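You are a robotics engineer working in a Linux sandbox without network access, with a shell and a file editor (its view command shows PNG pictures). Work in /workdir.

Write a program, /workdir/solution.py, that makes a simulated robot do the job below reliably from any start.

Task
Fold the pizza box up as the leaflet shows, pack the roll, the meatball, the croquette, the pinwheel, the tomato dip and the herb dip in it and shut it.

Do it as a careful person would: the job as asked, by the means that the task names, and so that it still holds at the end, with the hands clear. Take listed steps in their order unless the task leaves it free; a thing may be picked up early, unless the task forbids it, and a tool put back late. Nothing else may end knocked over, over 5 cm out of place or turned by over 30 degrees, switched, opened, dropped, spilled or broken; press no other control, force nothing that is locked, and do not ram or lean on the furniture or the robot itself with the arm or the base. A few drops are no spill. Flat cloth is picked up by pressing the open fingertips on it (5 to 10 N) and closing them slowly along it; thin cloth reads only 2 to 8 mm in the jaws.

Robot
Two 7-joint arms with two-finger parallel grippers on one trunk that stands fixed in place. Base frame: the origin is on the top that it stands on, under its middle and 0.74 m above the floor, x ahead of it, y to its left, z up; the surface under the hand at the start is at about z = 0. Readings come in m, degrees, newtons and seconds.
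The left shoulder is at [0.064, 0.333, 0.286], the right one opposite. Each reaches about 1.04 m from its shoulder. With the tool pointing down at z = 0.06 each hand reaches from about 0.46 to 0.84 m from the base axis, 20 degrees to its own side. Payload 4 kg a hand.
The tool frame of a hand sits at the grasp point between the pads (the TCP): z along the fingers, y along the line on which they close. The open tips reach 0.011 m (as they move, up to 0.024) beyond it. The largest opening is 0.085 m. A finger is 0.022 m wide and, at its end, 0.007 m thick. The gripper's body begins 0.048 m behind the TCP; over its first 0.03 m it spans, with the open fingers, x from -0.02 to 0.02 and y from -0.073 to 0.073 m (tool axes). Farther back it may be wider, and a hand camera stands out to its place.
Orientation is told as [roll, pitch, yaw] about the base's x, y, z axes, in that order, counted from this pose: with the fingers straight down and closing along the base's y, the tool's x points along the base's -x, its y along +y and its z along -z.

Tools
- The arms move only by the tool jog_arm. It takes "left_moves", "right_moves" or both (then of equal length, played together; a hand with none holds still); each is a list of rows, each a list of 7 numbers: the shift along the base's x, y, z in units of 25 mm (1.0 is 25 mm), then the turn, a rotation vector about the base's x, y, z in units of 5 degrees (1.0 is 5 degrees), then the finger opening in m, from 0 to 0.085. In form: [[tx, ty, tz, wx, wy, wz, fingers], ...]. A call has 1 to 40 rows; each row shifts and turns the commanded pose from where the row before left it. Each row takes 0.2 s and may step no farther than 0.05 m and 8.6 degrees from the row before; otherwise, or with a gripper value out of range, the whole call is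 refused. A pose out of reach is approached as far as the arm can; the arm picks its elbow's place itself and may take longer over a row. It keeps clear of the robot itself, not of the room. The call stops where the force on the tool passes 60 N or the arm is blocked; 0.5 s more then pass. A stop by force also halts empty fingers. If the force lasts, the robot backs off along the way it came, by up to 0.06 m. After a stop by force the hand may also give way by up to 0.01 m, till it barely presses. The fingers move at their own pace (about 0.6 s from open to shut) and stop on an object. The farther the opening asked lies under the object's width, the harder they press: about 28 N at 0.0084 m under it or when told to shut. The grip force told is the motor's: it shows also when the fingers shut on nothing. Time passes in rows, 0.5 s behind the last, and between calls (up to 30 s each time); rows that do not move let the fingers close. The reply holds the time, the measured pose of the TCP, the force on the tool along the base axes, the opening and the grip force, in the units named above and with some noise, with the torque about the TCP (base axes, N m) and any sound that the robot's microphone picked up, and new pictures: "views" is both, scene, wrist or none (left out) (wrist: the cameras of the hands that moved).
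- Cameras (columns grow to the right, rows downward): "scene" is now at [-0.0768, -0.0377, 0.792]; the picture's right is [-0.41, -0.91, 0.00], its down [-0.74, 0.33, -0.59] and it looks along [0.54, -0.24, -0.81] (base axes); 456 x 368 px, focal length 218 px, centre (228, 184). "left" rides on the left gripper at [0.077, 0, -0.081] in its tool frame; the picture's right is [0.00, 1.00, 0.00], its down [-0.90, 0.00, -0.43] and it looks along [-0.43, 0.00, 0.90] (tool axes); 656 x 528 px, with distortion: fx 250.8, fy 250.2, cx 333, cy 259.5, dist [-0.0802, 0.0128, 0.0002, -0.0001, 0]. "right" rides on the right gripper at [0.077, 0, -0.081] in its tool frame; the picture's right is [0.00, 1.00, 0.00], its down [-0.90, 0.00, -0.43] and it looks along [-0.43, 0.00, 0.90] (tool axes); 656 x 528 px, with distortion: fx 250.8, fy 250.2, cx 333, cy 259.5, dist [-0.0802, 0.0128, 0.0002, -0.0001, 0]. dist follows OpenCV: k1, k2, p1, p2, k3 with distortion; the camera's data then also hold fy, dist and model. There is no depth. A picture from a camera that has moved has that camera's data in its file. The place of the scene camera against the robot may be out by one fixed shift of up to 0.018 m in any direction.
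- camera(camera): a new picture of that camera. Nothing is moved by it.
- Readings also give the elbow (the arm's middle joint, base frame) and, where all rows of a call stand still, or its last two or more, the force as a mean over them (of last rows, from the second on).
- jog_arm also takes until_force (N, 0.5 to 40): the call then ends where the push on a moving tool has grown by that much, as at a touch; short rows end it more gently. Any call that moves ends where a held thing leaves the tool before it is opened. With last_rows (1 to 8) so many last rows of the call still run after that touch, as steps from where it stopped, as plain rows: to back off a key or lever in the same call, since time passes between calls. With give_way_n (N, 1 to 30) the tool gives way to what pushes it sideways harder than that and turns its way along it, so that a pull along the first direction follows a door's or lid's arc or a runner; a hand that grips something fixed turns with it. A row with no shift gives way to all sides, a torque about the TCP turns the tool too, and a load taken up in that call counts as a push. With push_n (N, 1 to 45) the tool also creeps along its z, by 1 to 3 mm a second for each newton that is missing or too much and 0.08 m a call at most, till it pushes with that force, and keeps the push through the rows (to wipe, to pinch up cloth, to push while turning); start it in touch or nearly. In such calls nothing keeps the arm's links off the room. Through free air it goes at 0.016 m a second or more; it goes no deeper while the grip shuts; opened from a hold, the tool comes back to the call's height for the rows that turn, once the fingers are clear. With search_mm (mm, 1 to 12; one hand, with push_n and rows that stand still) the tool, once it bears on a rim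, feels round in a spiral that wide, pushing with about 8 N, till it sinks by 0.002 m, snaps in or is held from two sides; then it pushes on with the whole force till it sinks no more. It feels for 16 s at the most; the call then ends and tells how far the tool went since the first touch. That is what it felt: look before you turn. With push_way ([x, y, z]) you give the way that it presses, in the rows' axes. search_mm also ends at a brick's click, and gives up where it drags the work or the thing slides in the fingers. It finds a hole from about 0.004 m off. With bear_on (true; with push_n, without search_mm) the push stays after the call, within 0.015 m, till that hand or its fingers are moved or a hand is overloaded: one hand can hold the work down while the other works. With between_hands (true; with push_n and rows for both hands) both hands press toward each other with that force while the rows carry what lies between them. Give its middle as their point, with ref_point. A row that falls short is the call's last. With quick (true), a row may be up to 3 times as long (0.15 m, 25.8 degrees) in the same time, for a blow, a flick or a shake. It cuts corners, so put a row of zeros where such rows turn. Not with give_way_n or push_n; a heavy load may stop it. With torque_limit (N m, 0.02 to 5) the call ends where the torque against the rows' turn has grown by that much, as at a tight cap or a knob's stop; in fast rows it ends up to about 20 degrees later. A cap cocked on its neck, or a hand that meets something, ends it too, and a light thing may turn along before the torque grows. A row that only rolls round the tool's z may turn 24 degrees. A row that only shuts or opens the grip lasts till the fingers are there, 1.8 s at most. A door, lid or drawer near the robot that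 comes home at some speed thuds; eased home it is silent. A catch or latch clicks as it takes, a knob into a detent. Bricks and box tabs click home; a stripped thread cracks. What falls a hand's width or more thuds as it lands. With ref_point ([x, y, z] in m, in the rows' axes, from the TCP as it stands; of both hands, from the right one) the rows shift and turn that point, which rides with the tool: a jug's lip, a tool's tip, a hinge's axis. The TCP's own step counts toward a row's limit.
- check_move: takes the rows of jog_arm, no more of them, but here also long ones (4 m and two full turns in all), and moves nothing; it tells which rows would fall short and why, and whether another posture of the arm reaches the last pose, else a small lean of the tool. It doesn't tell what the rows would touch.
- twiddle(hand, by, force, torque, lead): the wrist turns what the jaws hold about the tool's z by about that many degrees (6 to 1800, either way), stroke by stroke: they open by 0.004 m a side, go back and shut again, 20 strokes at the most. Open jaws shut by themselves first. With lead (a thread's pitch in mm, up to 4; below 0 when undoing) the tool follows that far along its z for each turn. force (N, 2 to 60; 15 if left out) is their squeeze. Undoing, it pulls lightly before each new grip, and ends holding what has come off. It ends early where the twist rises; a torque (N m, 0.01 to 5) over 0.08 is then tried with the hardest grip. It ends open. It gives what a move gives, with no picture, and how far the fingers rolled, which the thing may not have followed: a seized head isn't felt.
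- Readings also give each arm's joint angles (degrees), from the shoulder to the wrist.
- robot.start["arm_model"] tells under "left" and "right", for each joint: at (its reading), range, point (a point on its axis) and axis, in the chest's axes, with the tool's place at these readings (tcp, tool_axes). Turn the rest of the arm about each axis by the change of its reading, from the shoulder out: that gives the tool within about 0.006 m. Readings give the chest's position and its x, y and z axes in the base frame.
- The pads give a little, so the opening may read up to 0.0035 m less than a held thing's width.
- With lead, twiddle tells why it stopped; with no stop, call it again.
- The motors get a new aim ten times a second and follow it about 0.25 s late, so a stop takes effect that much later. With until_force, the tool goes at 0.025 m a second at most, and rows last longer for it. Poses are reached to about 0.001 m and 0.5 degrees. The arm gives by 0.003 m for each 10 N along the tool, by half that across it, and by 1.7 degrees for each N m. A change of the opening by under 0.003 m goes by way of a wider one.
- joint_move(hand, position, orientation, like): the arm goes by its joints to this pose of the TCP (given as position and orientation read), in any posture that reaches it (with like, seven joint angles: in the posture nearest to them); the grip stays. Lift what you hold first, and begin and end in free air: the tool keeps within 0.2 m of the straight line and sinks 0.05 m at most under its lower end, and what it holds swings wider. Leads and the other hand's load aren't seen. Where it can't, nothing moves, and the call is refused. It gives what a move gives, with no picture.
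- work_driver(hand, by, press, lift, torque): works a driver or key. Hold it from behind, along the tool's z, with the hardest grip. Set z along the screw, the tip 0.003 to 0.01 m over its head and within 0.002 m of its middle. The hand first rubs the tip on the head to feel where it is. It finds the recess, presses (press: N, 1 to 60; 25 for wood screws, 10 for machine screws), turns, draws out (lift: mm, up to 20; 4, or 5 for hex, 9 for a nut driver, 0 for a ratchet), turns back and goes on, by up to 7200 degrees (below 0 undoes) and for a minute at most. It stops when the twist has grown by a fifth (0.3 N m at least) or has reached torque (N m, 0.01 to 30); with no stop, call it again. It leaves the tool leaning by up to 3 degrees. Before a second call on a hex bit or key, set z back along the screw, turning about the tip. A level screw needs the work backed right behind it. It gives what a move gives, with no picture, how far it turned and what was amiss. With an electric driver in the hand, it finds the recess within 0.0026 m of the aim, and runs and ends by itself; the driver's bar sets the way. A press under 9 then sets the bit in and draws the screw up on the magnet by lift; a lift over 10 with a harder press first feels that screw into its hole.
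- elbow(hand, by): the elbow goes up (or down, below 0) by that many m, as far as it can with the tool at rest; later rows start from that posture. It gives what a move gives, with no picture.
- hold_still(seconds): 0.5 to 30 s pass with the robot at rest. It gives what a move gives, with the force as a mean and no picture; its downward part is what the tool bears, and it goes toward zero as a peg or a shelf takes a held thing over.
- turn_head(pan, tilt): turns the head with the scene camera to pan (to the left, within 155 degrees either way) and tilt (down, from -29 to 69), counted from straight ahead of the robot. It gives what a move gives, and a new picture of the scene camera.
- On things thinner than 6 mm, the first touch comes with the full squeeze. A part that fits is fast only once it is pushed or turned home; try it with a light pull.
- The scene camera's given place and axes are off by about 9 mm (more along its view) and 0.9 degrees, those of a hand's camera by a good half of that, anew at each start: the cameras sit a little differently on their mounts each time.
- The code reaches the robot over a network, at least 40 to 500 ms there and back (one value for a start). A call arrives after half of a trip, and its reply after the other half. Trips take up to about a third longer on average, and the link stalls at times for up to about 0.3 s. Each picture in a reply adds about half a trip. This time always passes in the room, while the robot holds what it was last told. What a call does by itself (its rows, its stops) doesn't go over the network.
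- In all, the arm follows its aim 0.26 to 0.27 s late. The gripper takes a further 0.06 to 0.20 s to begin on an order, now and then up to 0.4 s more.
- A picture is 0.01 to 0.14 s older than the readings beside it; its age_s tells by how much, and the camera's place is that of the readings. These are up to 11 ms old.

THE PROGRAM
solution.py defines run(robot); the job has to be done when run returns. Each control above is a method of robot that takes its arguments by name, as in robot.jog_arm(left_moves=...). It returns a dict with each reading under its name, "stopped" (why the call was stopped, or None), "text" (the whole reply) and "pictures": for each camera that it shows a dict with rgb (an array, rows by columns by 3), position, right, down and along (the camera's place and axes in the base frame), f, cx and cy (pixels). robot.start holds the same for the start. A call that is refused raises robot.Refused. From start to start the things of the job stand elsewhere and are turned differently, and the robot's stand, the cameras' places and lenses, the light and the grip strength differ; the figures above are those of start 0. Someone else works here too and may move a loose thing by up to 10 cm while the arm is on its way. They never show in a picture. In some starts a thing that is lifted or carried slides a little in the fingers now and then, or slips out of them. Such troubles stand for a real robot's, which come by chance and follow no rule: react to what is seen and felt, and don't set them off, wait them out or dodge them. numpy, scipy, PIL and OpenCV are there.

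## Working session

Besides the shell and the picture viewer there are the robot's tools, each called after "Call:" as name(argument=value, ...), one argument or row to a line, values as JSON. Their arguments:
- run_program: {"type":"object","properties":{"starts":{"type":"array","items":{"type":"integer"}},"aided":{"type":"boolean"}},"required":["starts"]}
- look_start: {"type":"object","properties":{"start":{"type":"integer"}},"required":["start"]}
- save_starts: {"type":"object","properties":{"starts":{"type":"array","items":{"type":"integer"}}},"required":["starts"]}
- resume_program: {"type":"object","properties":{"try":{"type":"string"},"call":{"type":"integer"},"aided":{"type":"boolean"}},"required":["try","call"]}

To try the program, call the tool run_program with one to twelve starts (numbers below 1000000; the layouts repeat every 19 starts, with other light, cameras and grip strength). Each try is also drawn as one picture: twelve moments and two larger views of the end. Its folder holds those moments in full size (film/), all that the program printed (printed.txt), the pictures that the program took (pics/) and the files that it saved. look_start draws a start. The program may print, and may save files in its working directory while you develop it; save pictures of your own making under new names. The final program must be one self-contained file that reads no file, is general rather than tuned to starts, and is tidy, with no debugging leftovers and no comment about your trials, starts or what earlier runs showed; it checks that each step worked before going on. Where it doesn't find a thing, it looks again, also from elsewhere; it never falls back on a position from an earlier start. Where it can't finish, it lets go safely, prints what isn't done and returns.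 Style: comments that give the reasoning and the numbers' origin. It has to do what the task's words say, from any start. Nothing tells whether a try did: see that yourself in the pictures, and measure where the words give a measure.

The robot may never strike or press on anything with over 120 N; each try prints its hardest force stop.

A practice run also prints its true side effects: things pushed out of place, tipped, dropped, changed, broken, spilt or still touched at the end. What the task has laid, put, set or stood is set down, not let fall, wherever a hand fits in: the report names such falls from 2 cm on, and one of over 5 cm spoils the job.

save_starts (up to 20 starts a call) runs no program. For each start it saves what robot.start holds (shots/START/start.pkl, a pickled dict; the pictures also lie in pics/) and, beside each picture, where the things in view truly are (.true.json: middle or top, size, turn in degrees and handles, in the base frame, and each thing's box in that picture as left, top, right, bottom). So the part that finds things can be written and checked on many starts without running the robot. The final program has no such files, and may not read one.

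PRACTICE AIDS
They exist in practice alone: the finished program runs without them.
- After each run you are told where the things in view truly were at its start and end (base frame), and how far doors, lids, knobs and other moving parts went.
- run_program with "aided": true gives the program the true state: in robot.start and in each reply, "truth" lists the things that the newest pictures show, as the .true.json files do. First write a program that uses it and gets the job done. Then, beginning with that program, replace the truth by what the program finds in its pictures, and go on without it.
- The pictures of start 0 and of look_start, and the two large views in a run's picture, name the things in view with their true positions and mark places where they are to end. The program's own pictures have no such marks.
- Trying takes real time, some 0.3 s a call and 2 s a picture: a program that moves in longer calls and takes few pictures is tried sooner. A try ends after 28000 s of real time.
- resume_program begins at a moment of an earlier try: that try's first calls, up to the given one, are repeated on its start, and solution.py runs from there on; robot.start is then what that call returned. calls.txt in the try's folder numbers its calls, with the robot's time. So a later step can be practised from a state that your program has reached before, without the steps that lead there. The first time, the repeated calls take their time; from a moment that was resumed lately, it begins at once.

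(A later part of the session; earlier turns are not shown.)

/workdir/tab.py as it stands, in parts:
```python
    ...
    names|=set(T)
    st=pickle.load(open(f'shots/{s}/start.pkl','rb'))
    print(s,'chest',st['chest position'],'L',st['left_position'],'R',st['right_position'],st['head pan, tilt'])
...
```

Call:
run_program(
  starts=[11],
  aided=true,
)

```text
start 11: the program ran to its end; ended at 30 s after 11 calls; force stops 0; side effects: none; picture: runs/003_start11/film.png
truly, at the start (base frame, m): pizza box middle [0.195, -0.081, 0.002], turned -107.0 degrees; roll middle [0.205, 0.095, 0.019], turned -23.0 degrees; pizza box inside top [0.197, -0.082, 0.003], turned -107.0 degrees; meatball middle [0.227, 0.164, 0.019], turned -23.0 degrees; croquette middle [0.129, 0.119, 0.017], turned -23.0 degrees; pinwheel middle [0.151, 0.188, 0.014], turned -23.0 degrees; tomato dip middle [0.204, -0.409, 0.015], turned 6.0 degrees; herb dip middle [0.278, -0.312, 0.015], turned -162.0 degrees; pizza box leaflet middle [0.494, 0.236, 0.133], turned -99.0 degrees; pizza box left lid wing middle [0.409, -0.034, 0.002], turned to 0.0 degrees (shut 90.0, open 0.0); pizza box left back ear middle [0.321, 0.002, 0.002], turned to 0.0 degrees (shut 90.0, open 0.0); pizza box right lid wing middle [0.347, -0.239, 0.002], turned to 0.0 degrees (shut 90.0, open 0.0); pizza box lid flap middle [0.459, -0.161, 0.002], turned to 0.0 degrees (shut 90.0, open 0.0); pizza box left side middle [0.229, 0.03, 0.002], turned to 0.0 degrees (shut 90.0, open 0.0); pizza box lid middle [0.375, -0.136, 0.002], turned to 0.0 degrees (shut 90.0, open 0.0); baking tray middle [0.178, 0.142, 0.006], turned 72.0 degrees
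truly, at the end (base frame, m): pizza box middle [0.195, -0.081, 0.002], turned -107.0 degrees; roll middle [0.205, 0.095, 0.019], turned -23.0 degrees; pizza box inside top [0.197, -0.082, 0.003], turned -107.0 degrees; meatball middle [0.227, 0.164, 0.019], turned -23.0 degrees; croquette middle [0.129, 0.119, 0.017], turned -23.0 degrees; pinwheel middle [0.151, 0.188, 0.014], turned -23.0 degrees; tomato dip middle [0.204, -0.409, 0.015], turned 6.0 degrees; herb dip middle [0.278, -0.312, 0.015], turned -162.0 degrees; pizza box leaflet middle [0.494, 0.236, 0.133], turned -99.0 degrees; pizza box left back ear middle [0.321, 0.002, 0.002], turned to 0.0 degrees (shut 90.0, open 0.0); pizza box left lid wing middle [0.409, -0.034, 0.002], turned to 0.0 degrees (shut 90.0, open 0.0); pizza box left side middle [0.229, 0.03, 0.002], turned to 0.0 degrees (shut 90.0, open 0.0); baking tray middle [0.178, 0.142, 0.006], turned 72.0 degrees; pizza box left front ear middle [0.135, 0.059, 0.002], turned to 0.0 degrees (shut 90.0, open 0.0); pizza box back wall middle [0.288, -0.109, 0.002], turned to -0.0 degrees (shut 90.0, open 0.0); pizza box lid middle [0.375, -0.136, 0.002], turned to 0.0 degrees (shut 90.0, open 0.0)
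truly, parts that move: pizza box left lid wing turns from 90 (shut) to 0 (open) degrees: 0 at the start, 0 to 0 on the way, 0 at the end; pizza box left back ear turns from 90 (shut) to 0 (open) degrees: 0 at the start, 0 to 0 on the way, 0 at the end; pizza box right lid wing turns from 90 (shut) to 0 (open) degrees: 0 at the start, 0 to 0 on the way, 0 at the end; pizza box lid flap turns from 90 (shut) to 0 (open) degrees: 0 at the start, 0 to 0 on the way, 0 at the end; pizza box left side turns from 90 (shut) to 0 (open) degrees: 0 at the start, 0 to 0 on the way, 0 at the end; pizza box lid turns from 90 (shut) to 0 (open) degrees: 0 at the start, 0 to 0 on the way, 0 at the end; pizza box right back ear turns from 90 (shut) to 0 (open) degrees: 0 at the start, 0 to 0 on the way, 0 at the end; pizza box back wall turns from 90 (shut) to 0 (open) degrees: -0 at the start, -0 to -0 on the way, -0 at the end
, 0.003], "yaw": -107.0, "tilt": 0, "foot_top_z": [0.0, 0.003]}, {"name": "roll", "centre": [0.205, 0.095, 0.019], "size": [0.042, 0.042, 0.03], "yaw": -23.0, "tilt": 0, "foot_top_z": [0.004, 0.035]}, {"name": "pizza box inside", "top": [0.197, -0.082, 0.003], "size": [0.166, 0.116], "yaw": -107.0}, {"name": "meatball", "centre": [0.227, 0.164, 0.019], "size": [0.035, 0.035, 0.03], "yaw": -23.0, "tilt": 0, "foot_top_z": [0.004, 0.034]}, {"name": "croquette", "centre": [0.129, 0.119, 0.017], "size": [0.046, 0.027, 0.025], "yaw": -23.0, "tilt": 0, "foot_top_z": [0.004, 0.029]}, {"name": "pinwheel", "centre": [0.151, 0.188, 0.014], "size": [0.043, 0.043, 0.02], "yaw": -23.0, "tilt": 0, "foot_top_z": [0.004, 0.025]}, {"name": "tomato dip", "centre": [0.204, -0.409, 0.015], "size": [0.049, 0.049, 0.03], "yaw": 6.0, "tilt": 0, "foot_top_z": [0.0, 0.03]}, {"name": "herb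 dip", "centre": [0.278, -0.312, 0.015], "size": [0.049, 0.049, 0.03], "yaw": -162.0, "tilt": 0, "foot_top_z": [0.0, 0.03]}, {"name": "pizza box leaflet", "centre": [0.494, 0.236, 0.133], "size": [0.42, 0.193, 0.265], "yaw": -99.0, "tilt": 0, "foot_top_z": [0.0, 0.265]}, {"name": "pizza box left back ear", "centre": [0.321, 0.002, 0.002], "handles": [[0.334, -0.01, 0.002]], "moves": "turns", "axis": [-0.29, -0.96, 0.0], "pivot": [0.299, 0.01, 0.002], "now": 0.0, "shut_open": [90.0, 0.0]}, {"name": "pizza box left lid wing", "centre": [0.409, -0.034, 0.002], "handles": [[0.42, -0.028, 0.002]], "moves": "turns", "axis": [0.96, -0.29, 0.0], "pivot": [0.402, -0.048, 0.002], "now": 0.0, "shut_open": [90.0, 0.0]}, {"name": "pizza box left side", "centre": [0.229, 0.03, 0.002], "moves": "turns", "axis": [0.96, -0.29, 0.0], "pivot": [0.223, 0.011, 0.002], "now": 0.0, "shut_open": [90.0, 0.0]}, {"name": "baking tray", "centre": [0.178, 0.142, 0.006], "size": [0.14, 0.16, 0.011], "yaw": 72.0, "tilt": 0, "foot_top_z": [0.0, 0.011]}, {"name": "pizza box left front ear", "centre": [0.135, 0.059, 0.002], "handles": [[0.114, 0.056, 0.002]], "moves": "turns", "axis": [0.29, 0.96, 0.0], "pivot": [0.159, 0.052, 0.002], "now": 0.0, "shut_open": [90.0, 0.0]}, {"name": "pizza box back wall", "centre": [0.288, -0.109, 0.002], "moves": "turns", "axis": [-0.29, -0.96, 0.0], "pivot": [0.268, -0.103, 0.002], "now": -0.0, "shut_open": [90.0, 0.0]}, {"name": "pizza box lid", "centre": [0.375, -0.136, 0.002], "moves": "turns", "axis": [-0.29, -0.96, 0.0], "pivot": [0.307, -0.115, 0.002], "now": 0.0, "shut_open": [90.0, 0.0]}]
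```

```bash
cd /workdir; ls -R runs/003_start11 | head -70; grep -v '^\[{' runs/003_start11/printed.txt | head -60; cat runs/003_start11/calls.txt
```

```text
runs/003_start11:
calls.txt
film
film.png
pics
printed.txt
solution.py

runs/003_start11/film:
00_0s.png
01_6s.png
02_6s.png
03_12s.png
04_12s.png
05_18s.png
06_18s.png
07_23s.png
08_23s.png
09_29s.png
10_29s.png
11_30s.png

runs/003_start11/pics:
000_left.json
000_left.png
000_right.json
000_right.png
000_scene.json
000_scene.png
001_left.json
001_left.png
002_right.json
002_right.png
004_right.json
004_right.png
005_right.json
005_right.png
006_right.json
006_right.png
008_right.json
008_right.png
009_right.json
009_right.png
011_right.json
011_right.png
012_right.json
012_right.png
014_right.json
014_right.png
015_right.json
015_right.png
clock: 3.1
left_position: [0.422, 0.4574, 0.404]
left_orientation: [0.5, -0.5, 0.3]
left_contact_force: [-0.3, 0.0, -0.6]
left_torque: [-0.01, 0.01, 0.02]
left_width: 0.0855
left_grip_force: 0.0
left_joint angles: [-68.7, 23.3, -76.7, 77.2, 23.3, 96.2, 175.7]
left_elbow: [0.1085, 0.4836, 0.6765]
right_position: [0.459, -0.2907, 0.3233]
right_orientation: [0.0, 0.0, 0.1]
right_contact_force: [-0.9, 0.3, -0.8]
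right_torque: [-0.05, -0.02, 0.03]
right_width: 0.085
right_grip_force: 0.1
right_joint angles: [-43.2, 34.3, -83.6, 87.3, 34.1, 88.6, 140.1]
right_elbow: [0.222, -0.4974, 0.6367]
left joints allow a turn about the tool's z of: [30.0, -360.0]
the left upper arm leant on something, up to 41 N
chest position: [0.0001, 0.0001, 0.2859]
chest axes: [[1.0, 0.0001, 0.0], [-0.0001, 1.0, 0.0], [0.0, 0.0, 1.0]]
head pan, tilt: [-24.1, 63.7]
stops so far: 1
stopped in row 11 (left hand): the arm was blocked (upper arm on something outside); the commanded pose is now the measured one
dict_keys(['stopped', 'text', 'clock', 'left_position', 'left_orientation', 'left_contact_force', 'left_torque', 'left_width', 'left_grip_force', 'left_joint angles', 'left_elbow', 'right_position', 'right_orientation', 'right_contact_force', 'right_torque', 'right_width', 'right_grip_force', 'right_joint angles', 'right_elbow', "left joints allow a turn about the tool's z of", 'the left upper arm leant on something, up to 41 N', 'chest position', 'chest axes', 'head pan, tilt', 'stops so far', 'stopped in row 11 (left hand)', 'truth', 'pictures'])
clock: 5.8
left_position: [0.4225, 0.4574, 0.4041]
left_orientation: [0.6, -0.4, 0.3]
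left_contact_force: [-0.5, 0.2, 0.8]
left_torque: [0.04, -0.01, -0.02]
left_width: 0.0855
left_grip_force: 0.1
left_joint angles: [-68.4, 23.3, -76.5, 77.1, 23.4, 96.3, 175.7]
left_elbow: [0.1085, 0.4836, 0.6769]
right_position: [0.2989, -0.1021, 0.2496]
right_orientation: [-0.1, 9.6, -0.1]
right_contact_force: [0.3, 0.6, 0.1]
right_torque: [-0.02, -0.03, 0.01]
right_width: 0.085
right_grip_force: 0.0
right_joint angles: [-13.5, 31.5, -77.2, 103.1, 22.9, 75.3, 110.0]
right_elbow: [0.2652, -0.3894, 0.6502]
right joints allow a turn about the tool's z of: [320.0, -110.0]
chest position: [0.0001, 0.0001, 0.2859]
chest axes: [[1.0, 0.0001, 0.0], [-0.0001, 1.0, 0.0], [0.0, 0.0, 1.0]]
head pan, tilt: [-24.1, 63.7]
stops so far: 1
dict_keys(['stopped', 'text', 'clock', 'left_position', 'left_orientation', 'left_contact_force', 'left_torque', 'left_width', 'left_grip_force', 'left_joint angles', 'left_elbow', 'right_position', 'right_orientation', 'right_contact_force', 'right_torque', 'right_width', 'right_grip_force', 'right_joint angles', 'right_elbow', "right joints allow a turn about the tool's z of", 'chest position', 'chest axes', 'head pan, tilt', 'stops so far', 'truth', 'pictures'])
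clock: 7.2
left_position: [0.4225, 0.4573, 0.4042]
left_orientation: [0.6, -0.5, 0.3]
left_contact_force: [-0.1, -1.0, -0.1]
left_torque: [0.01, 0.0, 0.01]
left_width: 0.0855
left_grip_force: 0.1
left_joint angles: [-68.4, 23.2, -76.5, 77.1, 23.4, 96.2, 175.7]
left_elbow: [0.1101, 0.4822, 0.6745]
right_position: [0.3026, -0.0998, 0.2015]
right_orientation: [0.1, 25.4, 0.0]
right_contact_force: [0.0, -0.2, -0.1]
1 3.1 s jog_arm
2 5.8 s jog_arm
3 7.2 s jog_arm
4 8.9 s jog_arm
5 11.9 s jog_arm
6 14.2 s jog_arm
7 18.1 s jog_arm
8 20.0 s jog_arm
9 23.1 s jog_arm
10 26.3 s jog_arm
11 29.4 s jog_arm
```

View /workdir/runs/003_start11/film.png

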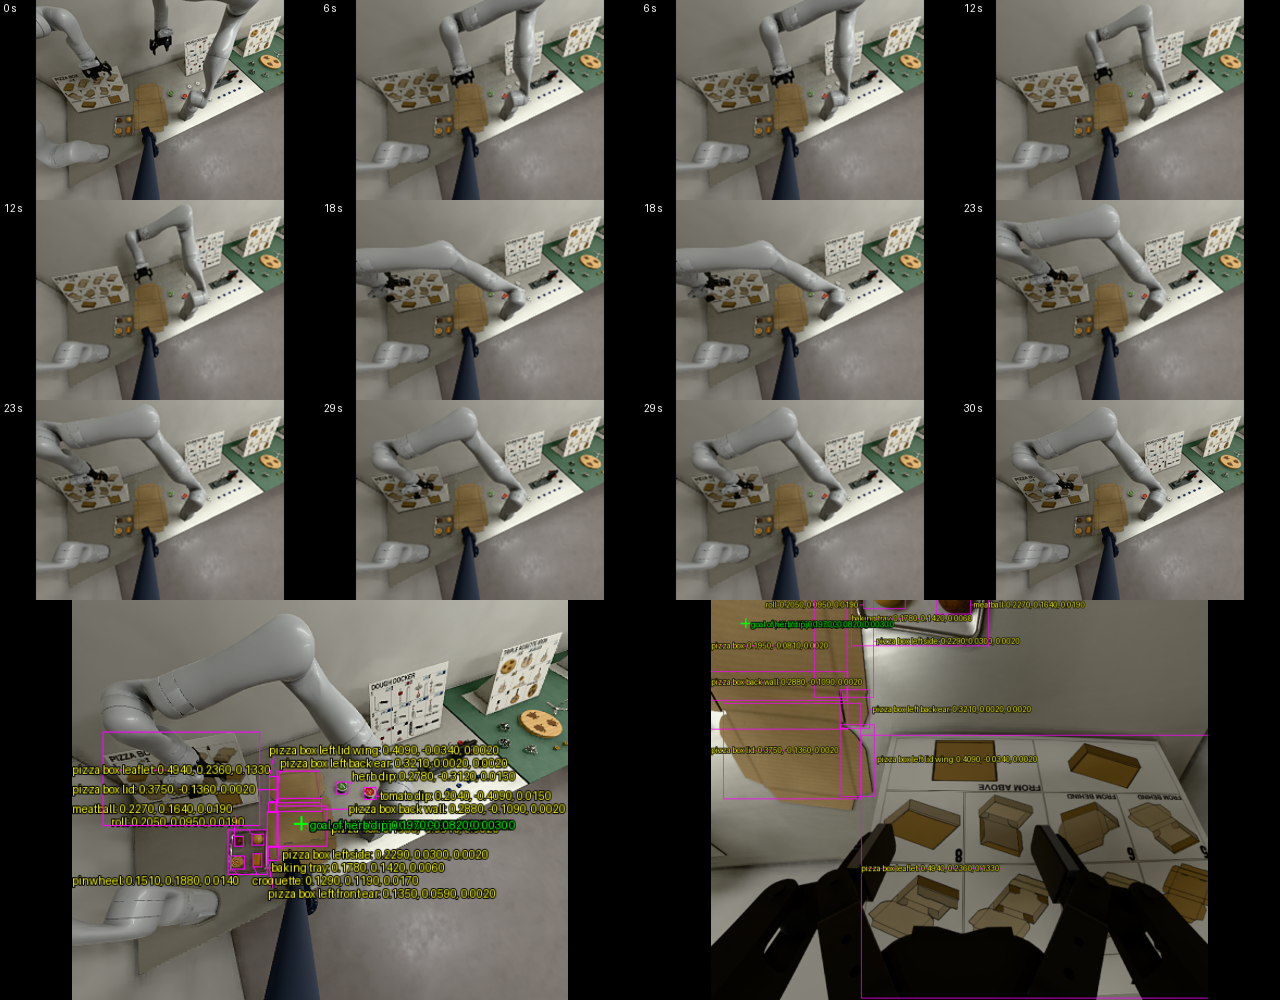

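```bash
cd /workdir; python3 -c "
import cv2,numpy as np
d='runs/003_start11/pics/'
a=[cv2.imread(d+f'{i:03d}_right.png')[::-1,::-1] for i in (9,11,12,14,15,8)]
cv2.imwrite('pics/leaf.png',np.vstack([np.hstack(a[:3]),np.hstack(a[3:])]))
a=[cv2.imread(d+f'{i:03d}_right.png')[::-1,::-1] for i in (2,4,5,6)]
cv2.imwrite('pics/blank.png',np.vstack([np.hstack(a[:2]),np.hstack(a[2:])]))
"
```

```text
(no output)
```

View /workdir/pics/leaf.png

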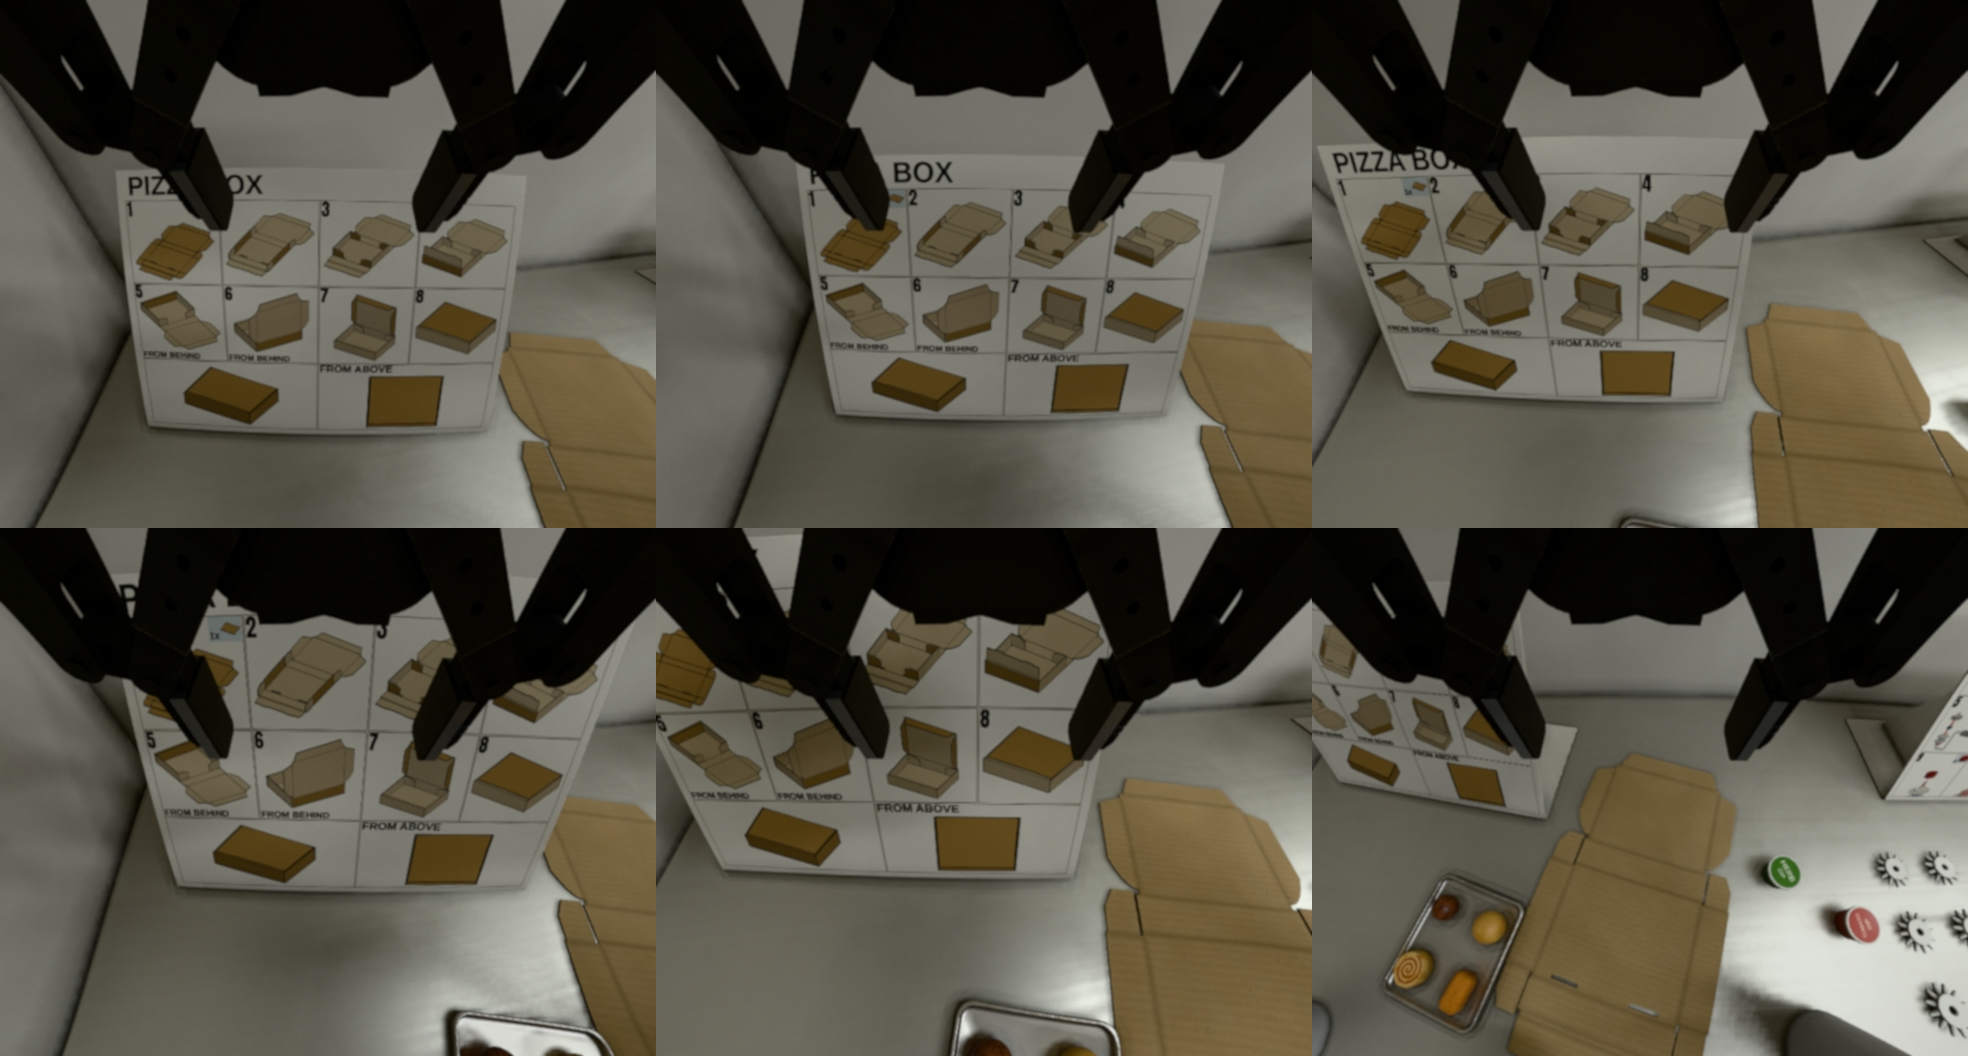

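View /workdir/pics/blank.png

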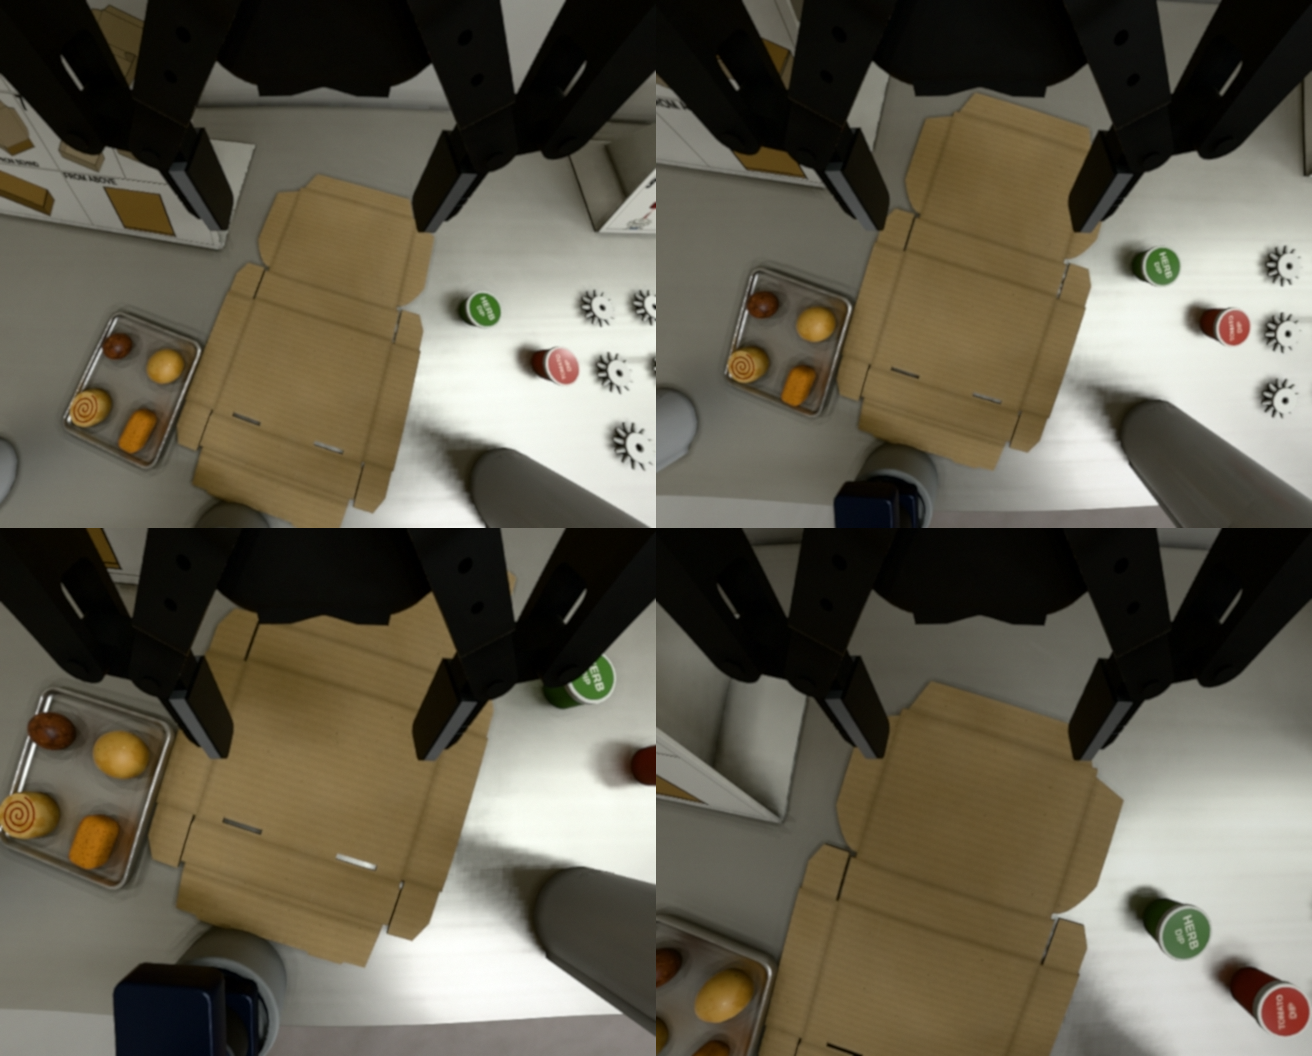

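```bash
cd /workdir; cat > geo.py <<'E'
import json,numpy as np,cv2
def loadpic(path):
    c=json.load(open(path[:-4]+'.json')); c={k:(np.array(v) if isinstance(v,list) else v) for k,v in c.items()}
    c['rgb']=cv2.imread(path)[:,:,::-1].copy(); return c
def project(c,P):
    d=np.asarray(P,float)-c['position']
    z=d@c['along'];x=d@c['right']/z;y=d@c['down']/z
    if c.get('dist') is not None:
        k1,k2,p1,p2,k3=c['dist'];r2=x*x+y*y;k=1+k1*r2+k2*r2*r2+k3*r2**3
        x,y=x*k+2*p1*x*y+p2*(r2+2*x*x),y*k+p1*(r2+2*y*y)+2*p2*x*y
    return np.stack([c['cx']+c['f']*x,c['cy']+c.get('fy',c['f'])*y],-1)
def ortho(c,o,yaw,xr,yr,res,z=0.003):
    xs=np.arange(xr[0],xr[1],res);ys=np.arange(yr[1],yr[0],-res)
    X,Y=np.meshgrid(xs,ys);a=np.radians(yaw)
    P=np.stack([o[0]+X*np.cos(a)-Y*np.sin(a),o[1]+X*np.sin(a)+Y*np.cos(a),X*0+z],-1)
    uv=project(c,P).astype(np.float32)
    uv[((P-c['position'])@c['along'])<0.01]=-100
    return cv2.remap(c['rgb'],uv[...,0],uv[...,1],cv2.INTER_CUBIC)
E
python3 -c "
from geo import *
d='runs/003_start11/pics/'
a=cv2.imread(d+'009_right.png')[::-1,::-1][190:370,110:530];b=cv2.imread(d+'012_right.png')[::-1,::-1][165:345,15:435]
c=cv2.imread(d+'015_right.png')[::-1,::-1][80:280,30:450]
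cv2.imwrite('pics/leaf2.png',cv2.convertScaleAbs(cv2.resize(np.vstack([a,b,c]),None,fx=3.3,fy=3.3,interpolation=cv2.INTER_CUBIC),alpha=2))
# box-frame coordinates of parts
import collections
A=collections.defaultdict(list)
for s in range(19):
    T={}
    for c in ['scene','left','right']:
        for t in json.load(open(f'shots/{s}/pics/000_{c}.true.json'))['things']: T[t['name']]=t
    o=np.array(T['pizza box inside']['top']);o[2]=0;a=np.radians(T['pizza box']['yaw'])
    R=np.array([[np.cos(a),-np.sin(a),0],[np.sin(a),np.cos(a),0],[0,0,1]])
    for n,t in T.items():
        if 'pivot' in t: A[n].append(np.r_[(np.array(t['centre'])-o)@R*1000,(np.array(t['pivot'])-o)@R*1000,np.array(t['axis'])@R,(np.array(t.get('handles',[o])[0])-o)@R*1000])
    A['box'].append((np.array(T['pizza box']['centre'])-o)@R*1000)
np.set_printoptions(precision=1,suppress=True,linewidth=200)
for n in sorted(A): print(n,len(A[n]),np.mean(A[n],0))
ims=[ortho(loadpic(d+f'{i:03d}_right.png'),[0.197,-0.082],-107,(-.15,.15),(-.2,.32),0.0004) for i in (4,5,6)]
m=np.hstack(ims)
cv2.imwrite('pics/ortho.png',cv2.convertScaleAbs(m[:,:,::-1],alpha=1.5))
"
```

```text
box 19 [ 0.1 -1.8  2. ]
pizza box back wall 2 [ 0.1 94.8  2.   0.1 74.7  2.   1.  -0.   0.   0.   0.   0. ]
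pizza box front wall 6 [  0.3 -98.2   2.    0.3 -78.2   2.   -1.   -0.    0.    0.    0.    0. ]
pizza box inner wall 7 [   0.2 -144.8    2.     0.2 -125.     2.    -1.    -0.     0.     0.3 -156.3    2. ]
pizza box left back ear 6 [-116.3   94.1    2.  -117.1   71.5    2.     1.    -0.     0.  -107.9  110.8    2. ]
pizza box left front ear 5 [-116.  -100.3    2.  -116.7  -75.5    2.    -1.    -0.     0.  -107.6 -119.3    2. ]
pizza box left lid wing 7 [-107.2  188.9    2.   -92.   186.5    2.    -0.     1.     0.  -115.9  197.6    2. ]
pizza box left side 4 [-116.5   -1.6    2.   -96.5   -2.     2.    -0.     1.     0.     0.     0.     0. ]
pizza box lid 3 [  0.1 186.3   2.    0.3 114.8   2.    1.    0.    0.    0.    0.    0. ]
pizza box lid flap 3 [  0.  273.7   2.    0.3 257.6   2.    1.    0.    0.    0.4 281.8   2. ]
pizza box right back ear 9 [116.4  94.6   2.  117.3  71.6   2.    1.    0.    0.  112.  111.3   2. ]
pizza box right front ear 10 [ 116.8  -99.6    2.   117.5  -74.4    2.    -1.    -0.     0.   112.8 -118.2    2. ]
pizza box right lid wing 5 [106.7 189.3   2.   91.8 186.6   2.    0.   -1.    0.  115.6 198.    2. ]
pizza box right side 11 [116.8  -1.5   2.   96.6  -1.3   2.    0.   -1.    0.    0.    0.    0. ]
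pizza box wall top 7 [   0.3 -121.9    2.     0.3 -118.3    2.    -1.    -0.     0.     0.     0.     0. ]
```

View /workdir/pics/leaf2.png

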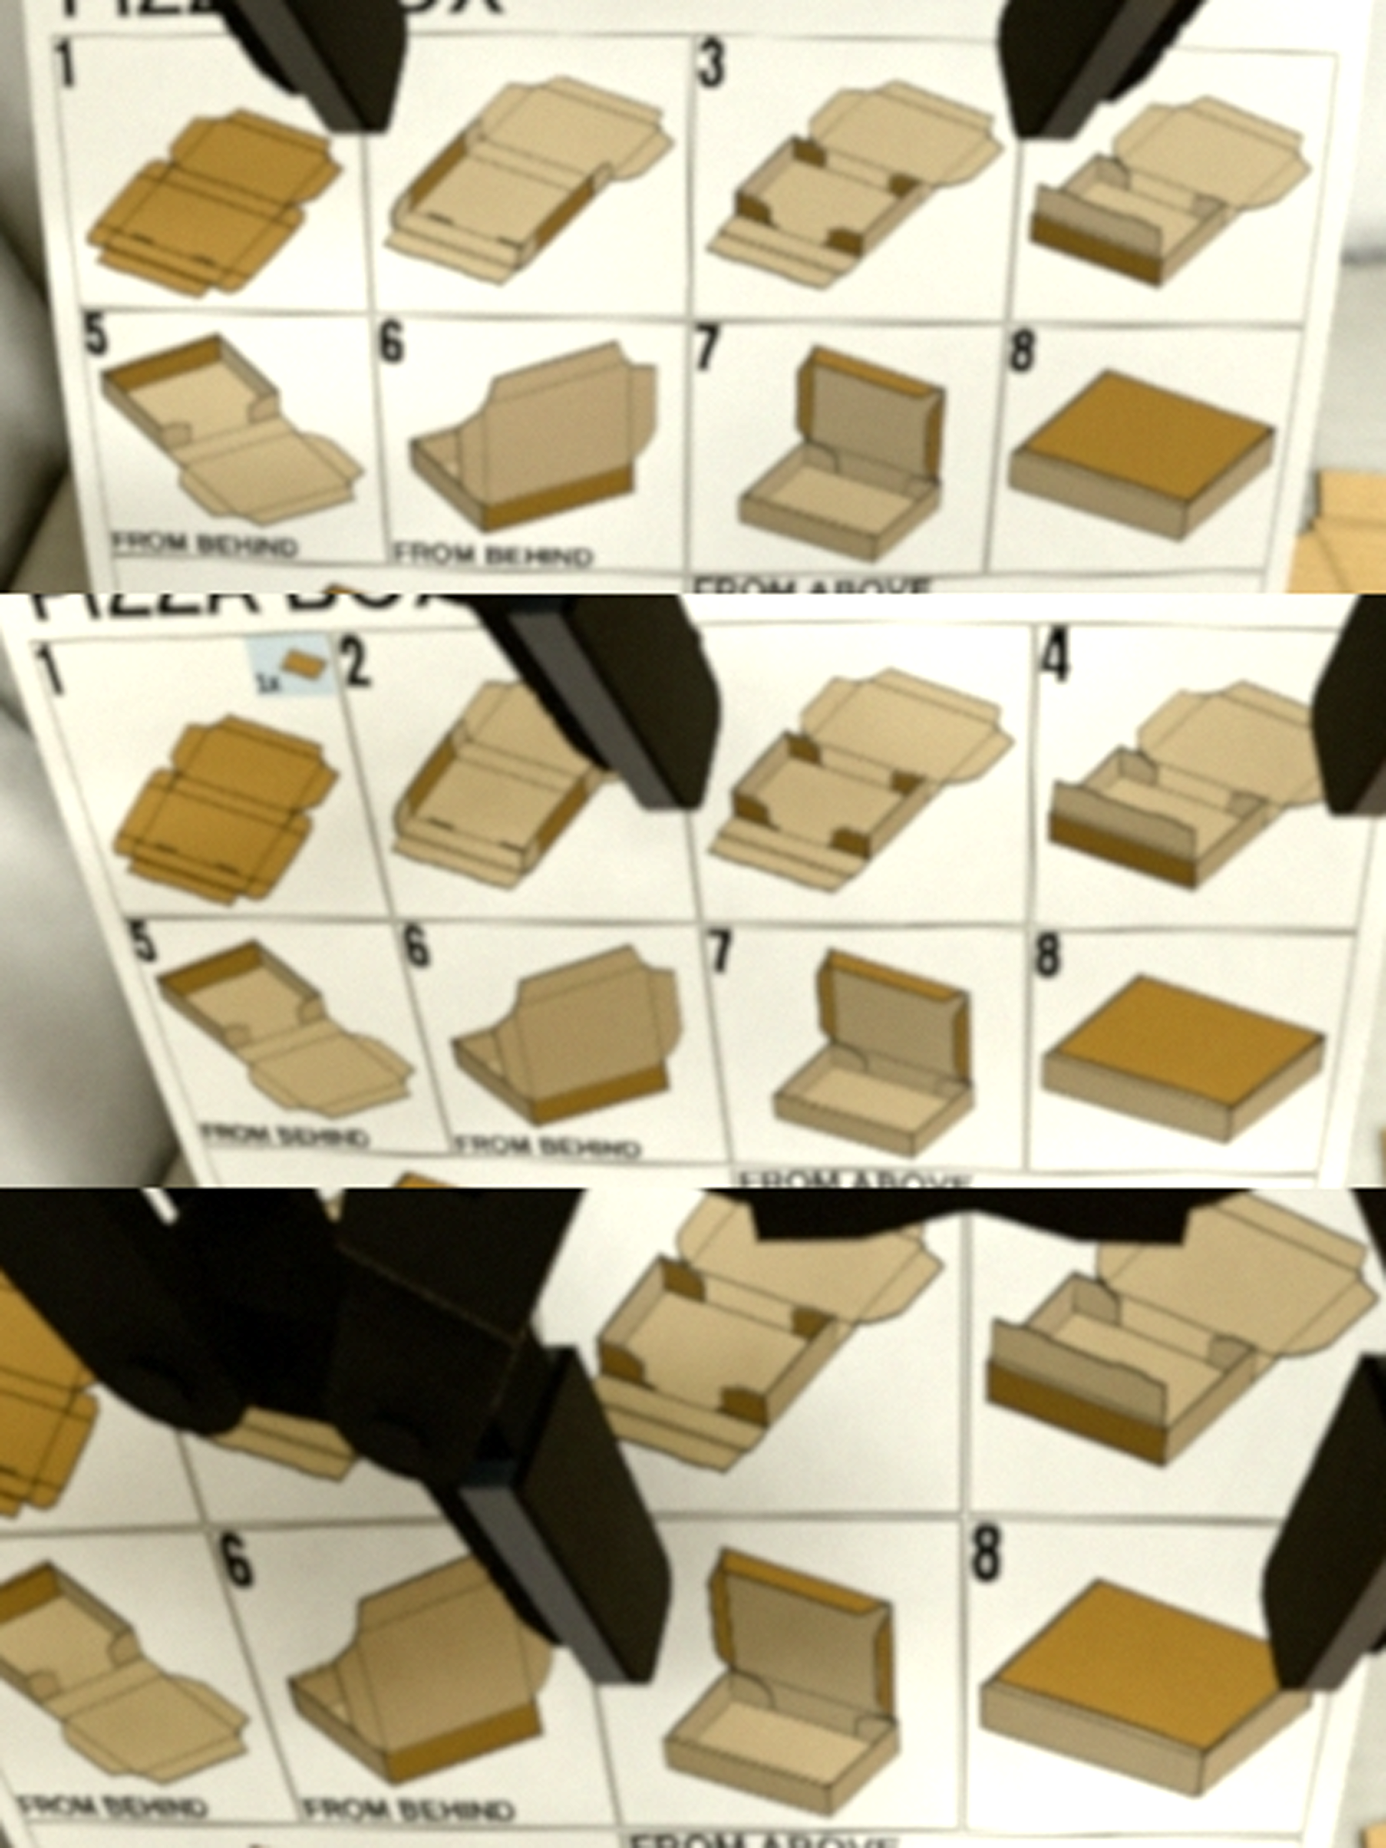

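View /workdir/pics/ortho.png

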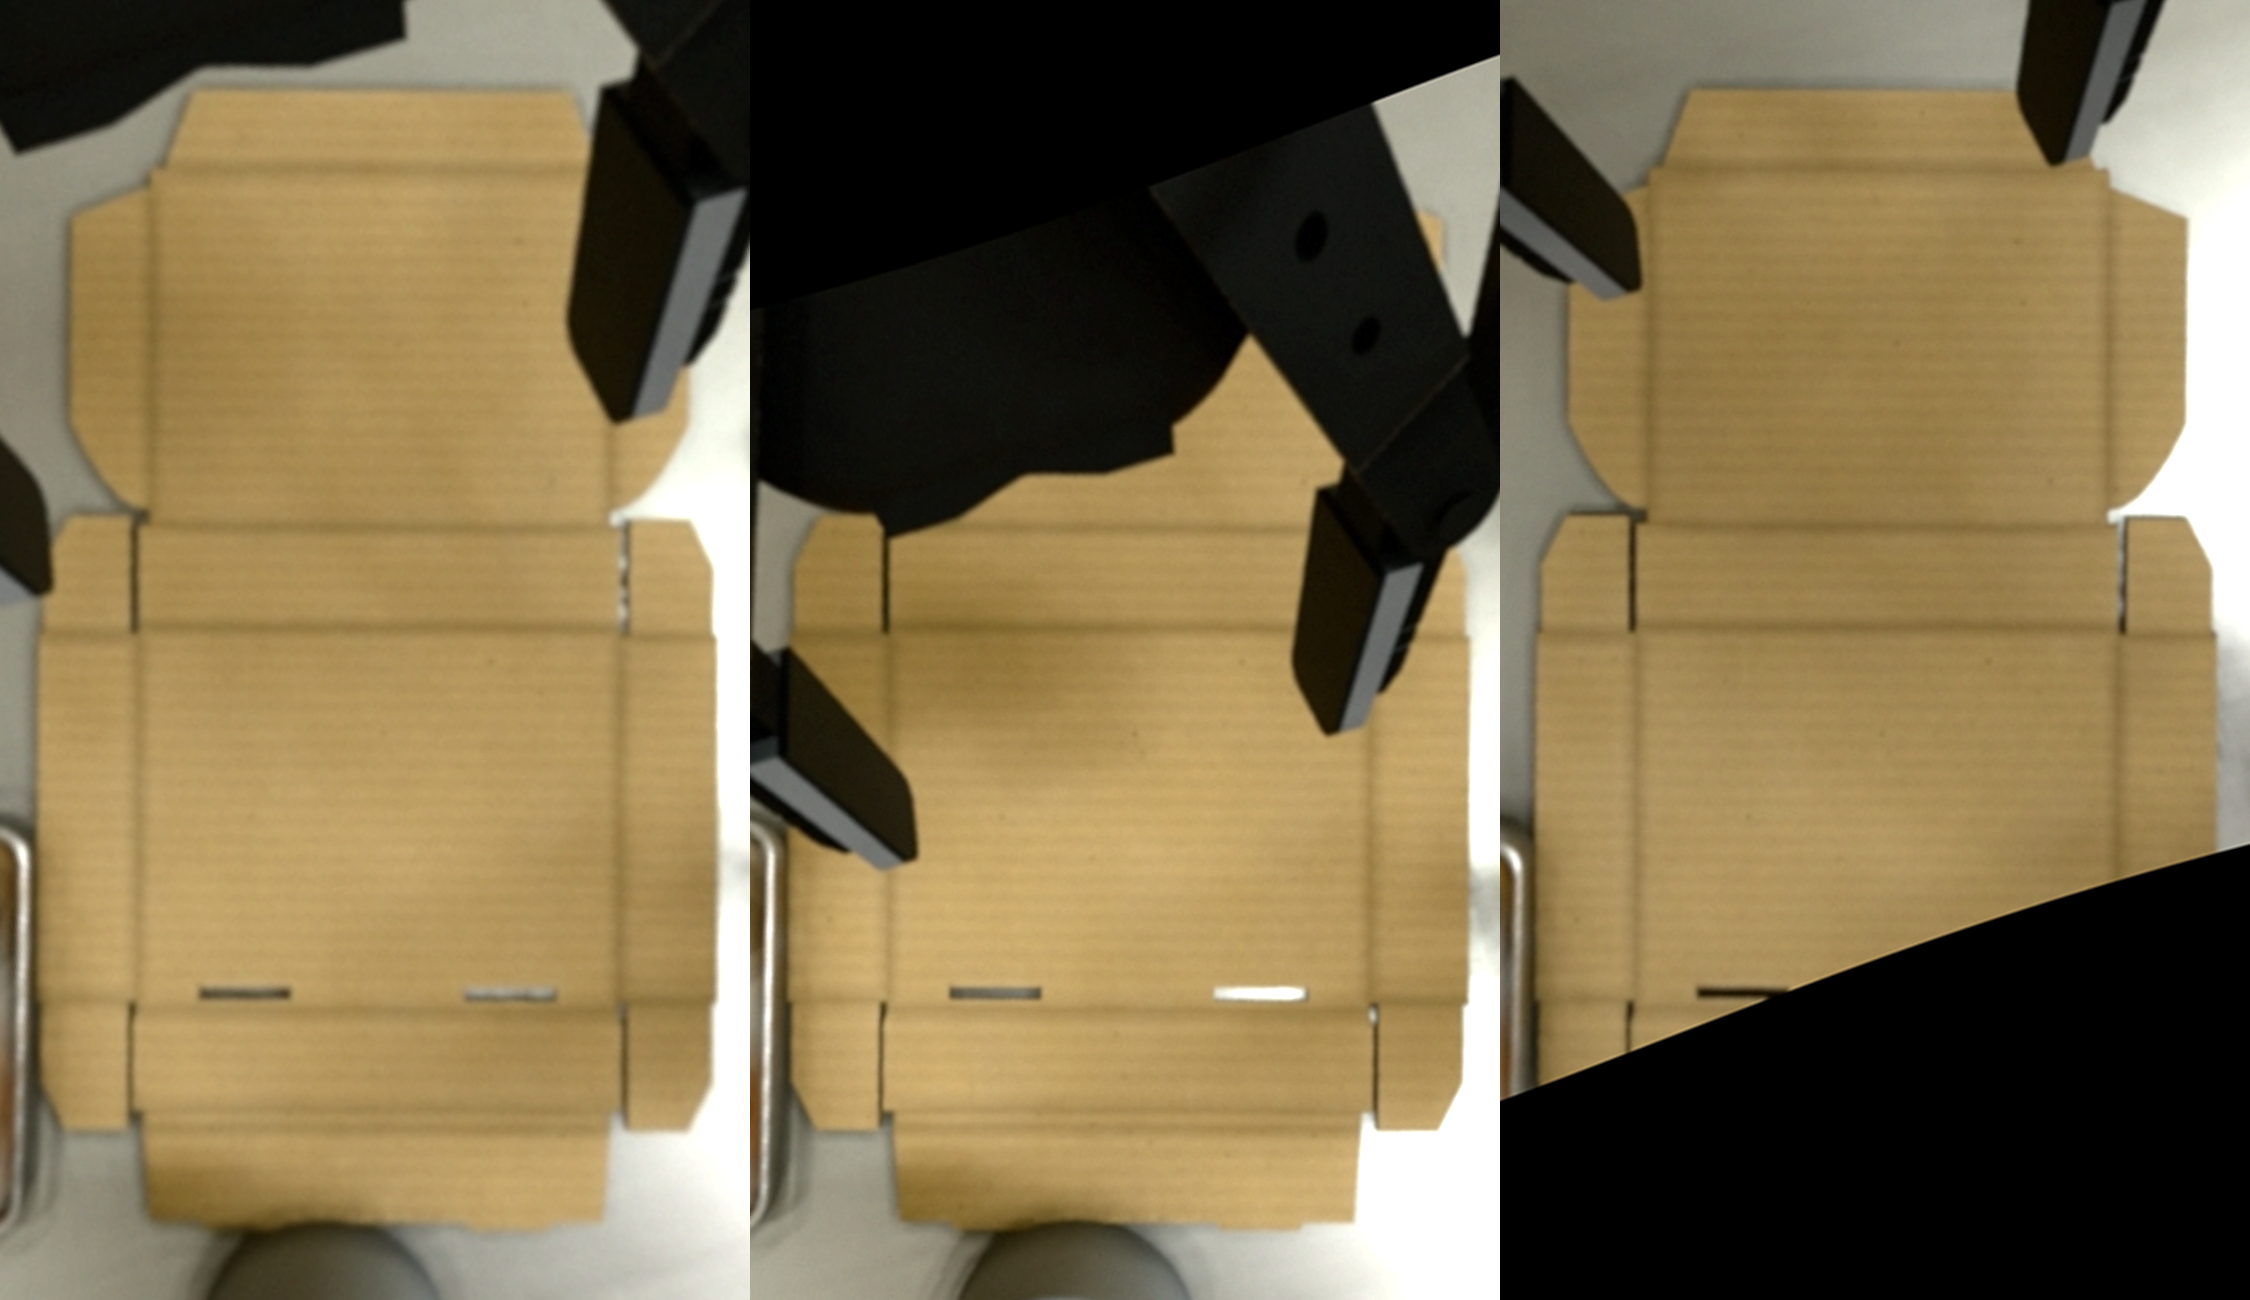

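```bash
cd /workdir; cat > maps.py <<'E'
from geo import *
import pickle
out=[]
res=0.0035
for s in range(19):
    st=pickle.load(open(f'shots/{s}/start.pkl','rb'))
    im=ortho(st['pictures']['scene'],[0,0],-90,(-1.1,1.1),(-0.35,0.75),res,0)
    im=cv2.convertScaleAbs(im,alpha=130/np.median(im[im>0]))
    px=lambda x,y:(int((-y+1.1)/res),int((0.75-x)/res))
    for y in (-.33,.33): cv2.circle(im,px(.06,y),int(.245/res),(255,0,0),1);cv2.circle(im,px(.06,y),3,(255,0,0),-1)
    for x in np.arange(-.2,.71,.2):
        for y in np.arange(-1,1.01,.2): cv2.circle(im,px(x,y),1,(0,0,255),-1)
    cv2.circle(im,px(0,0),3,(0,255,0),-1)
    cv2.putText(im,str(s),(5,25),0,.9,(255,255,0),2)
    out.append(im)
out+= [out[0]*0]*2
cv2.imwrite('pics/maps.png',np.vstack([np.hstack(out[i*3:i*3+3]) for i in range(7)])[:,:,::-1])
E
python3 maps.py
```

```text
(no output)
```

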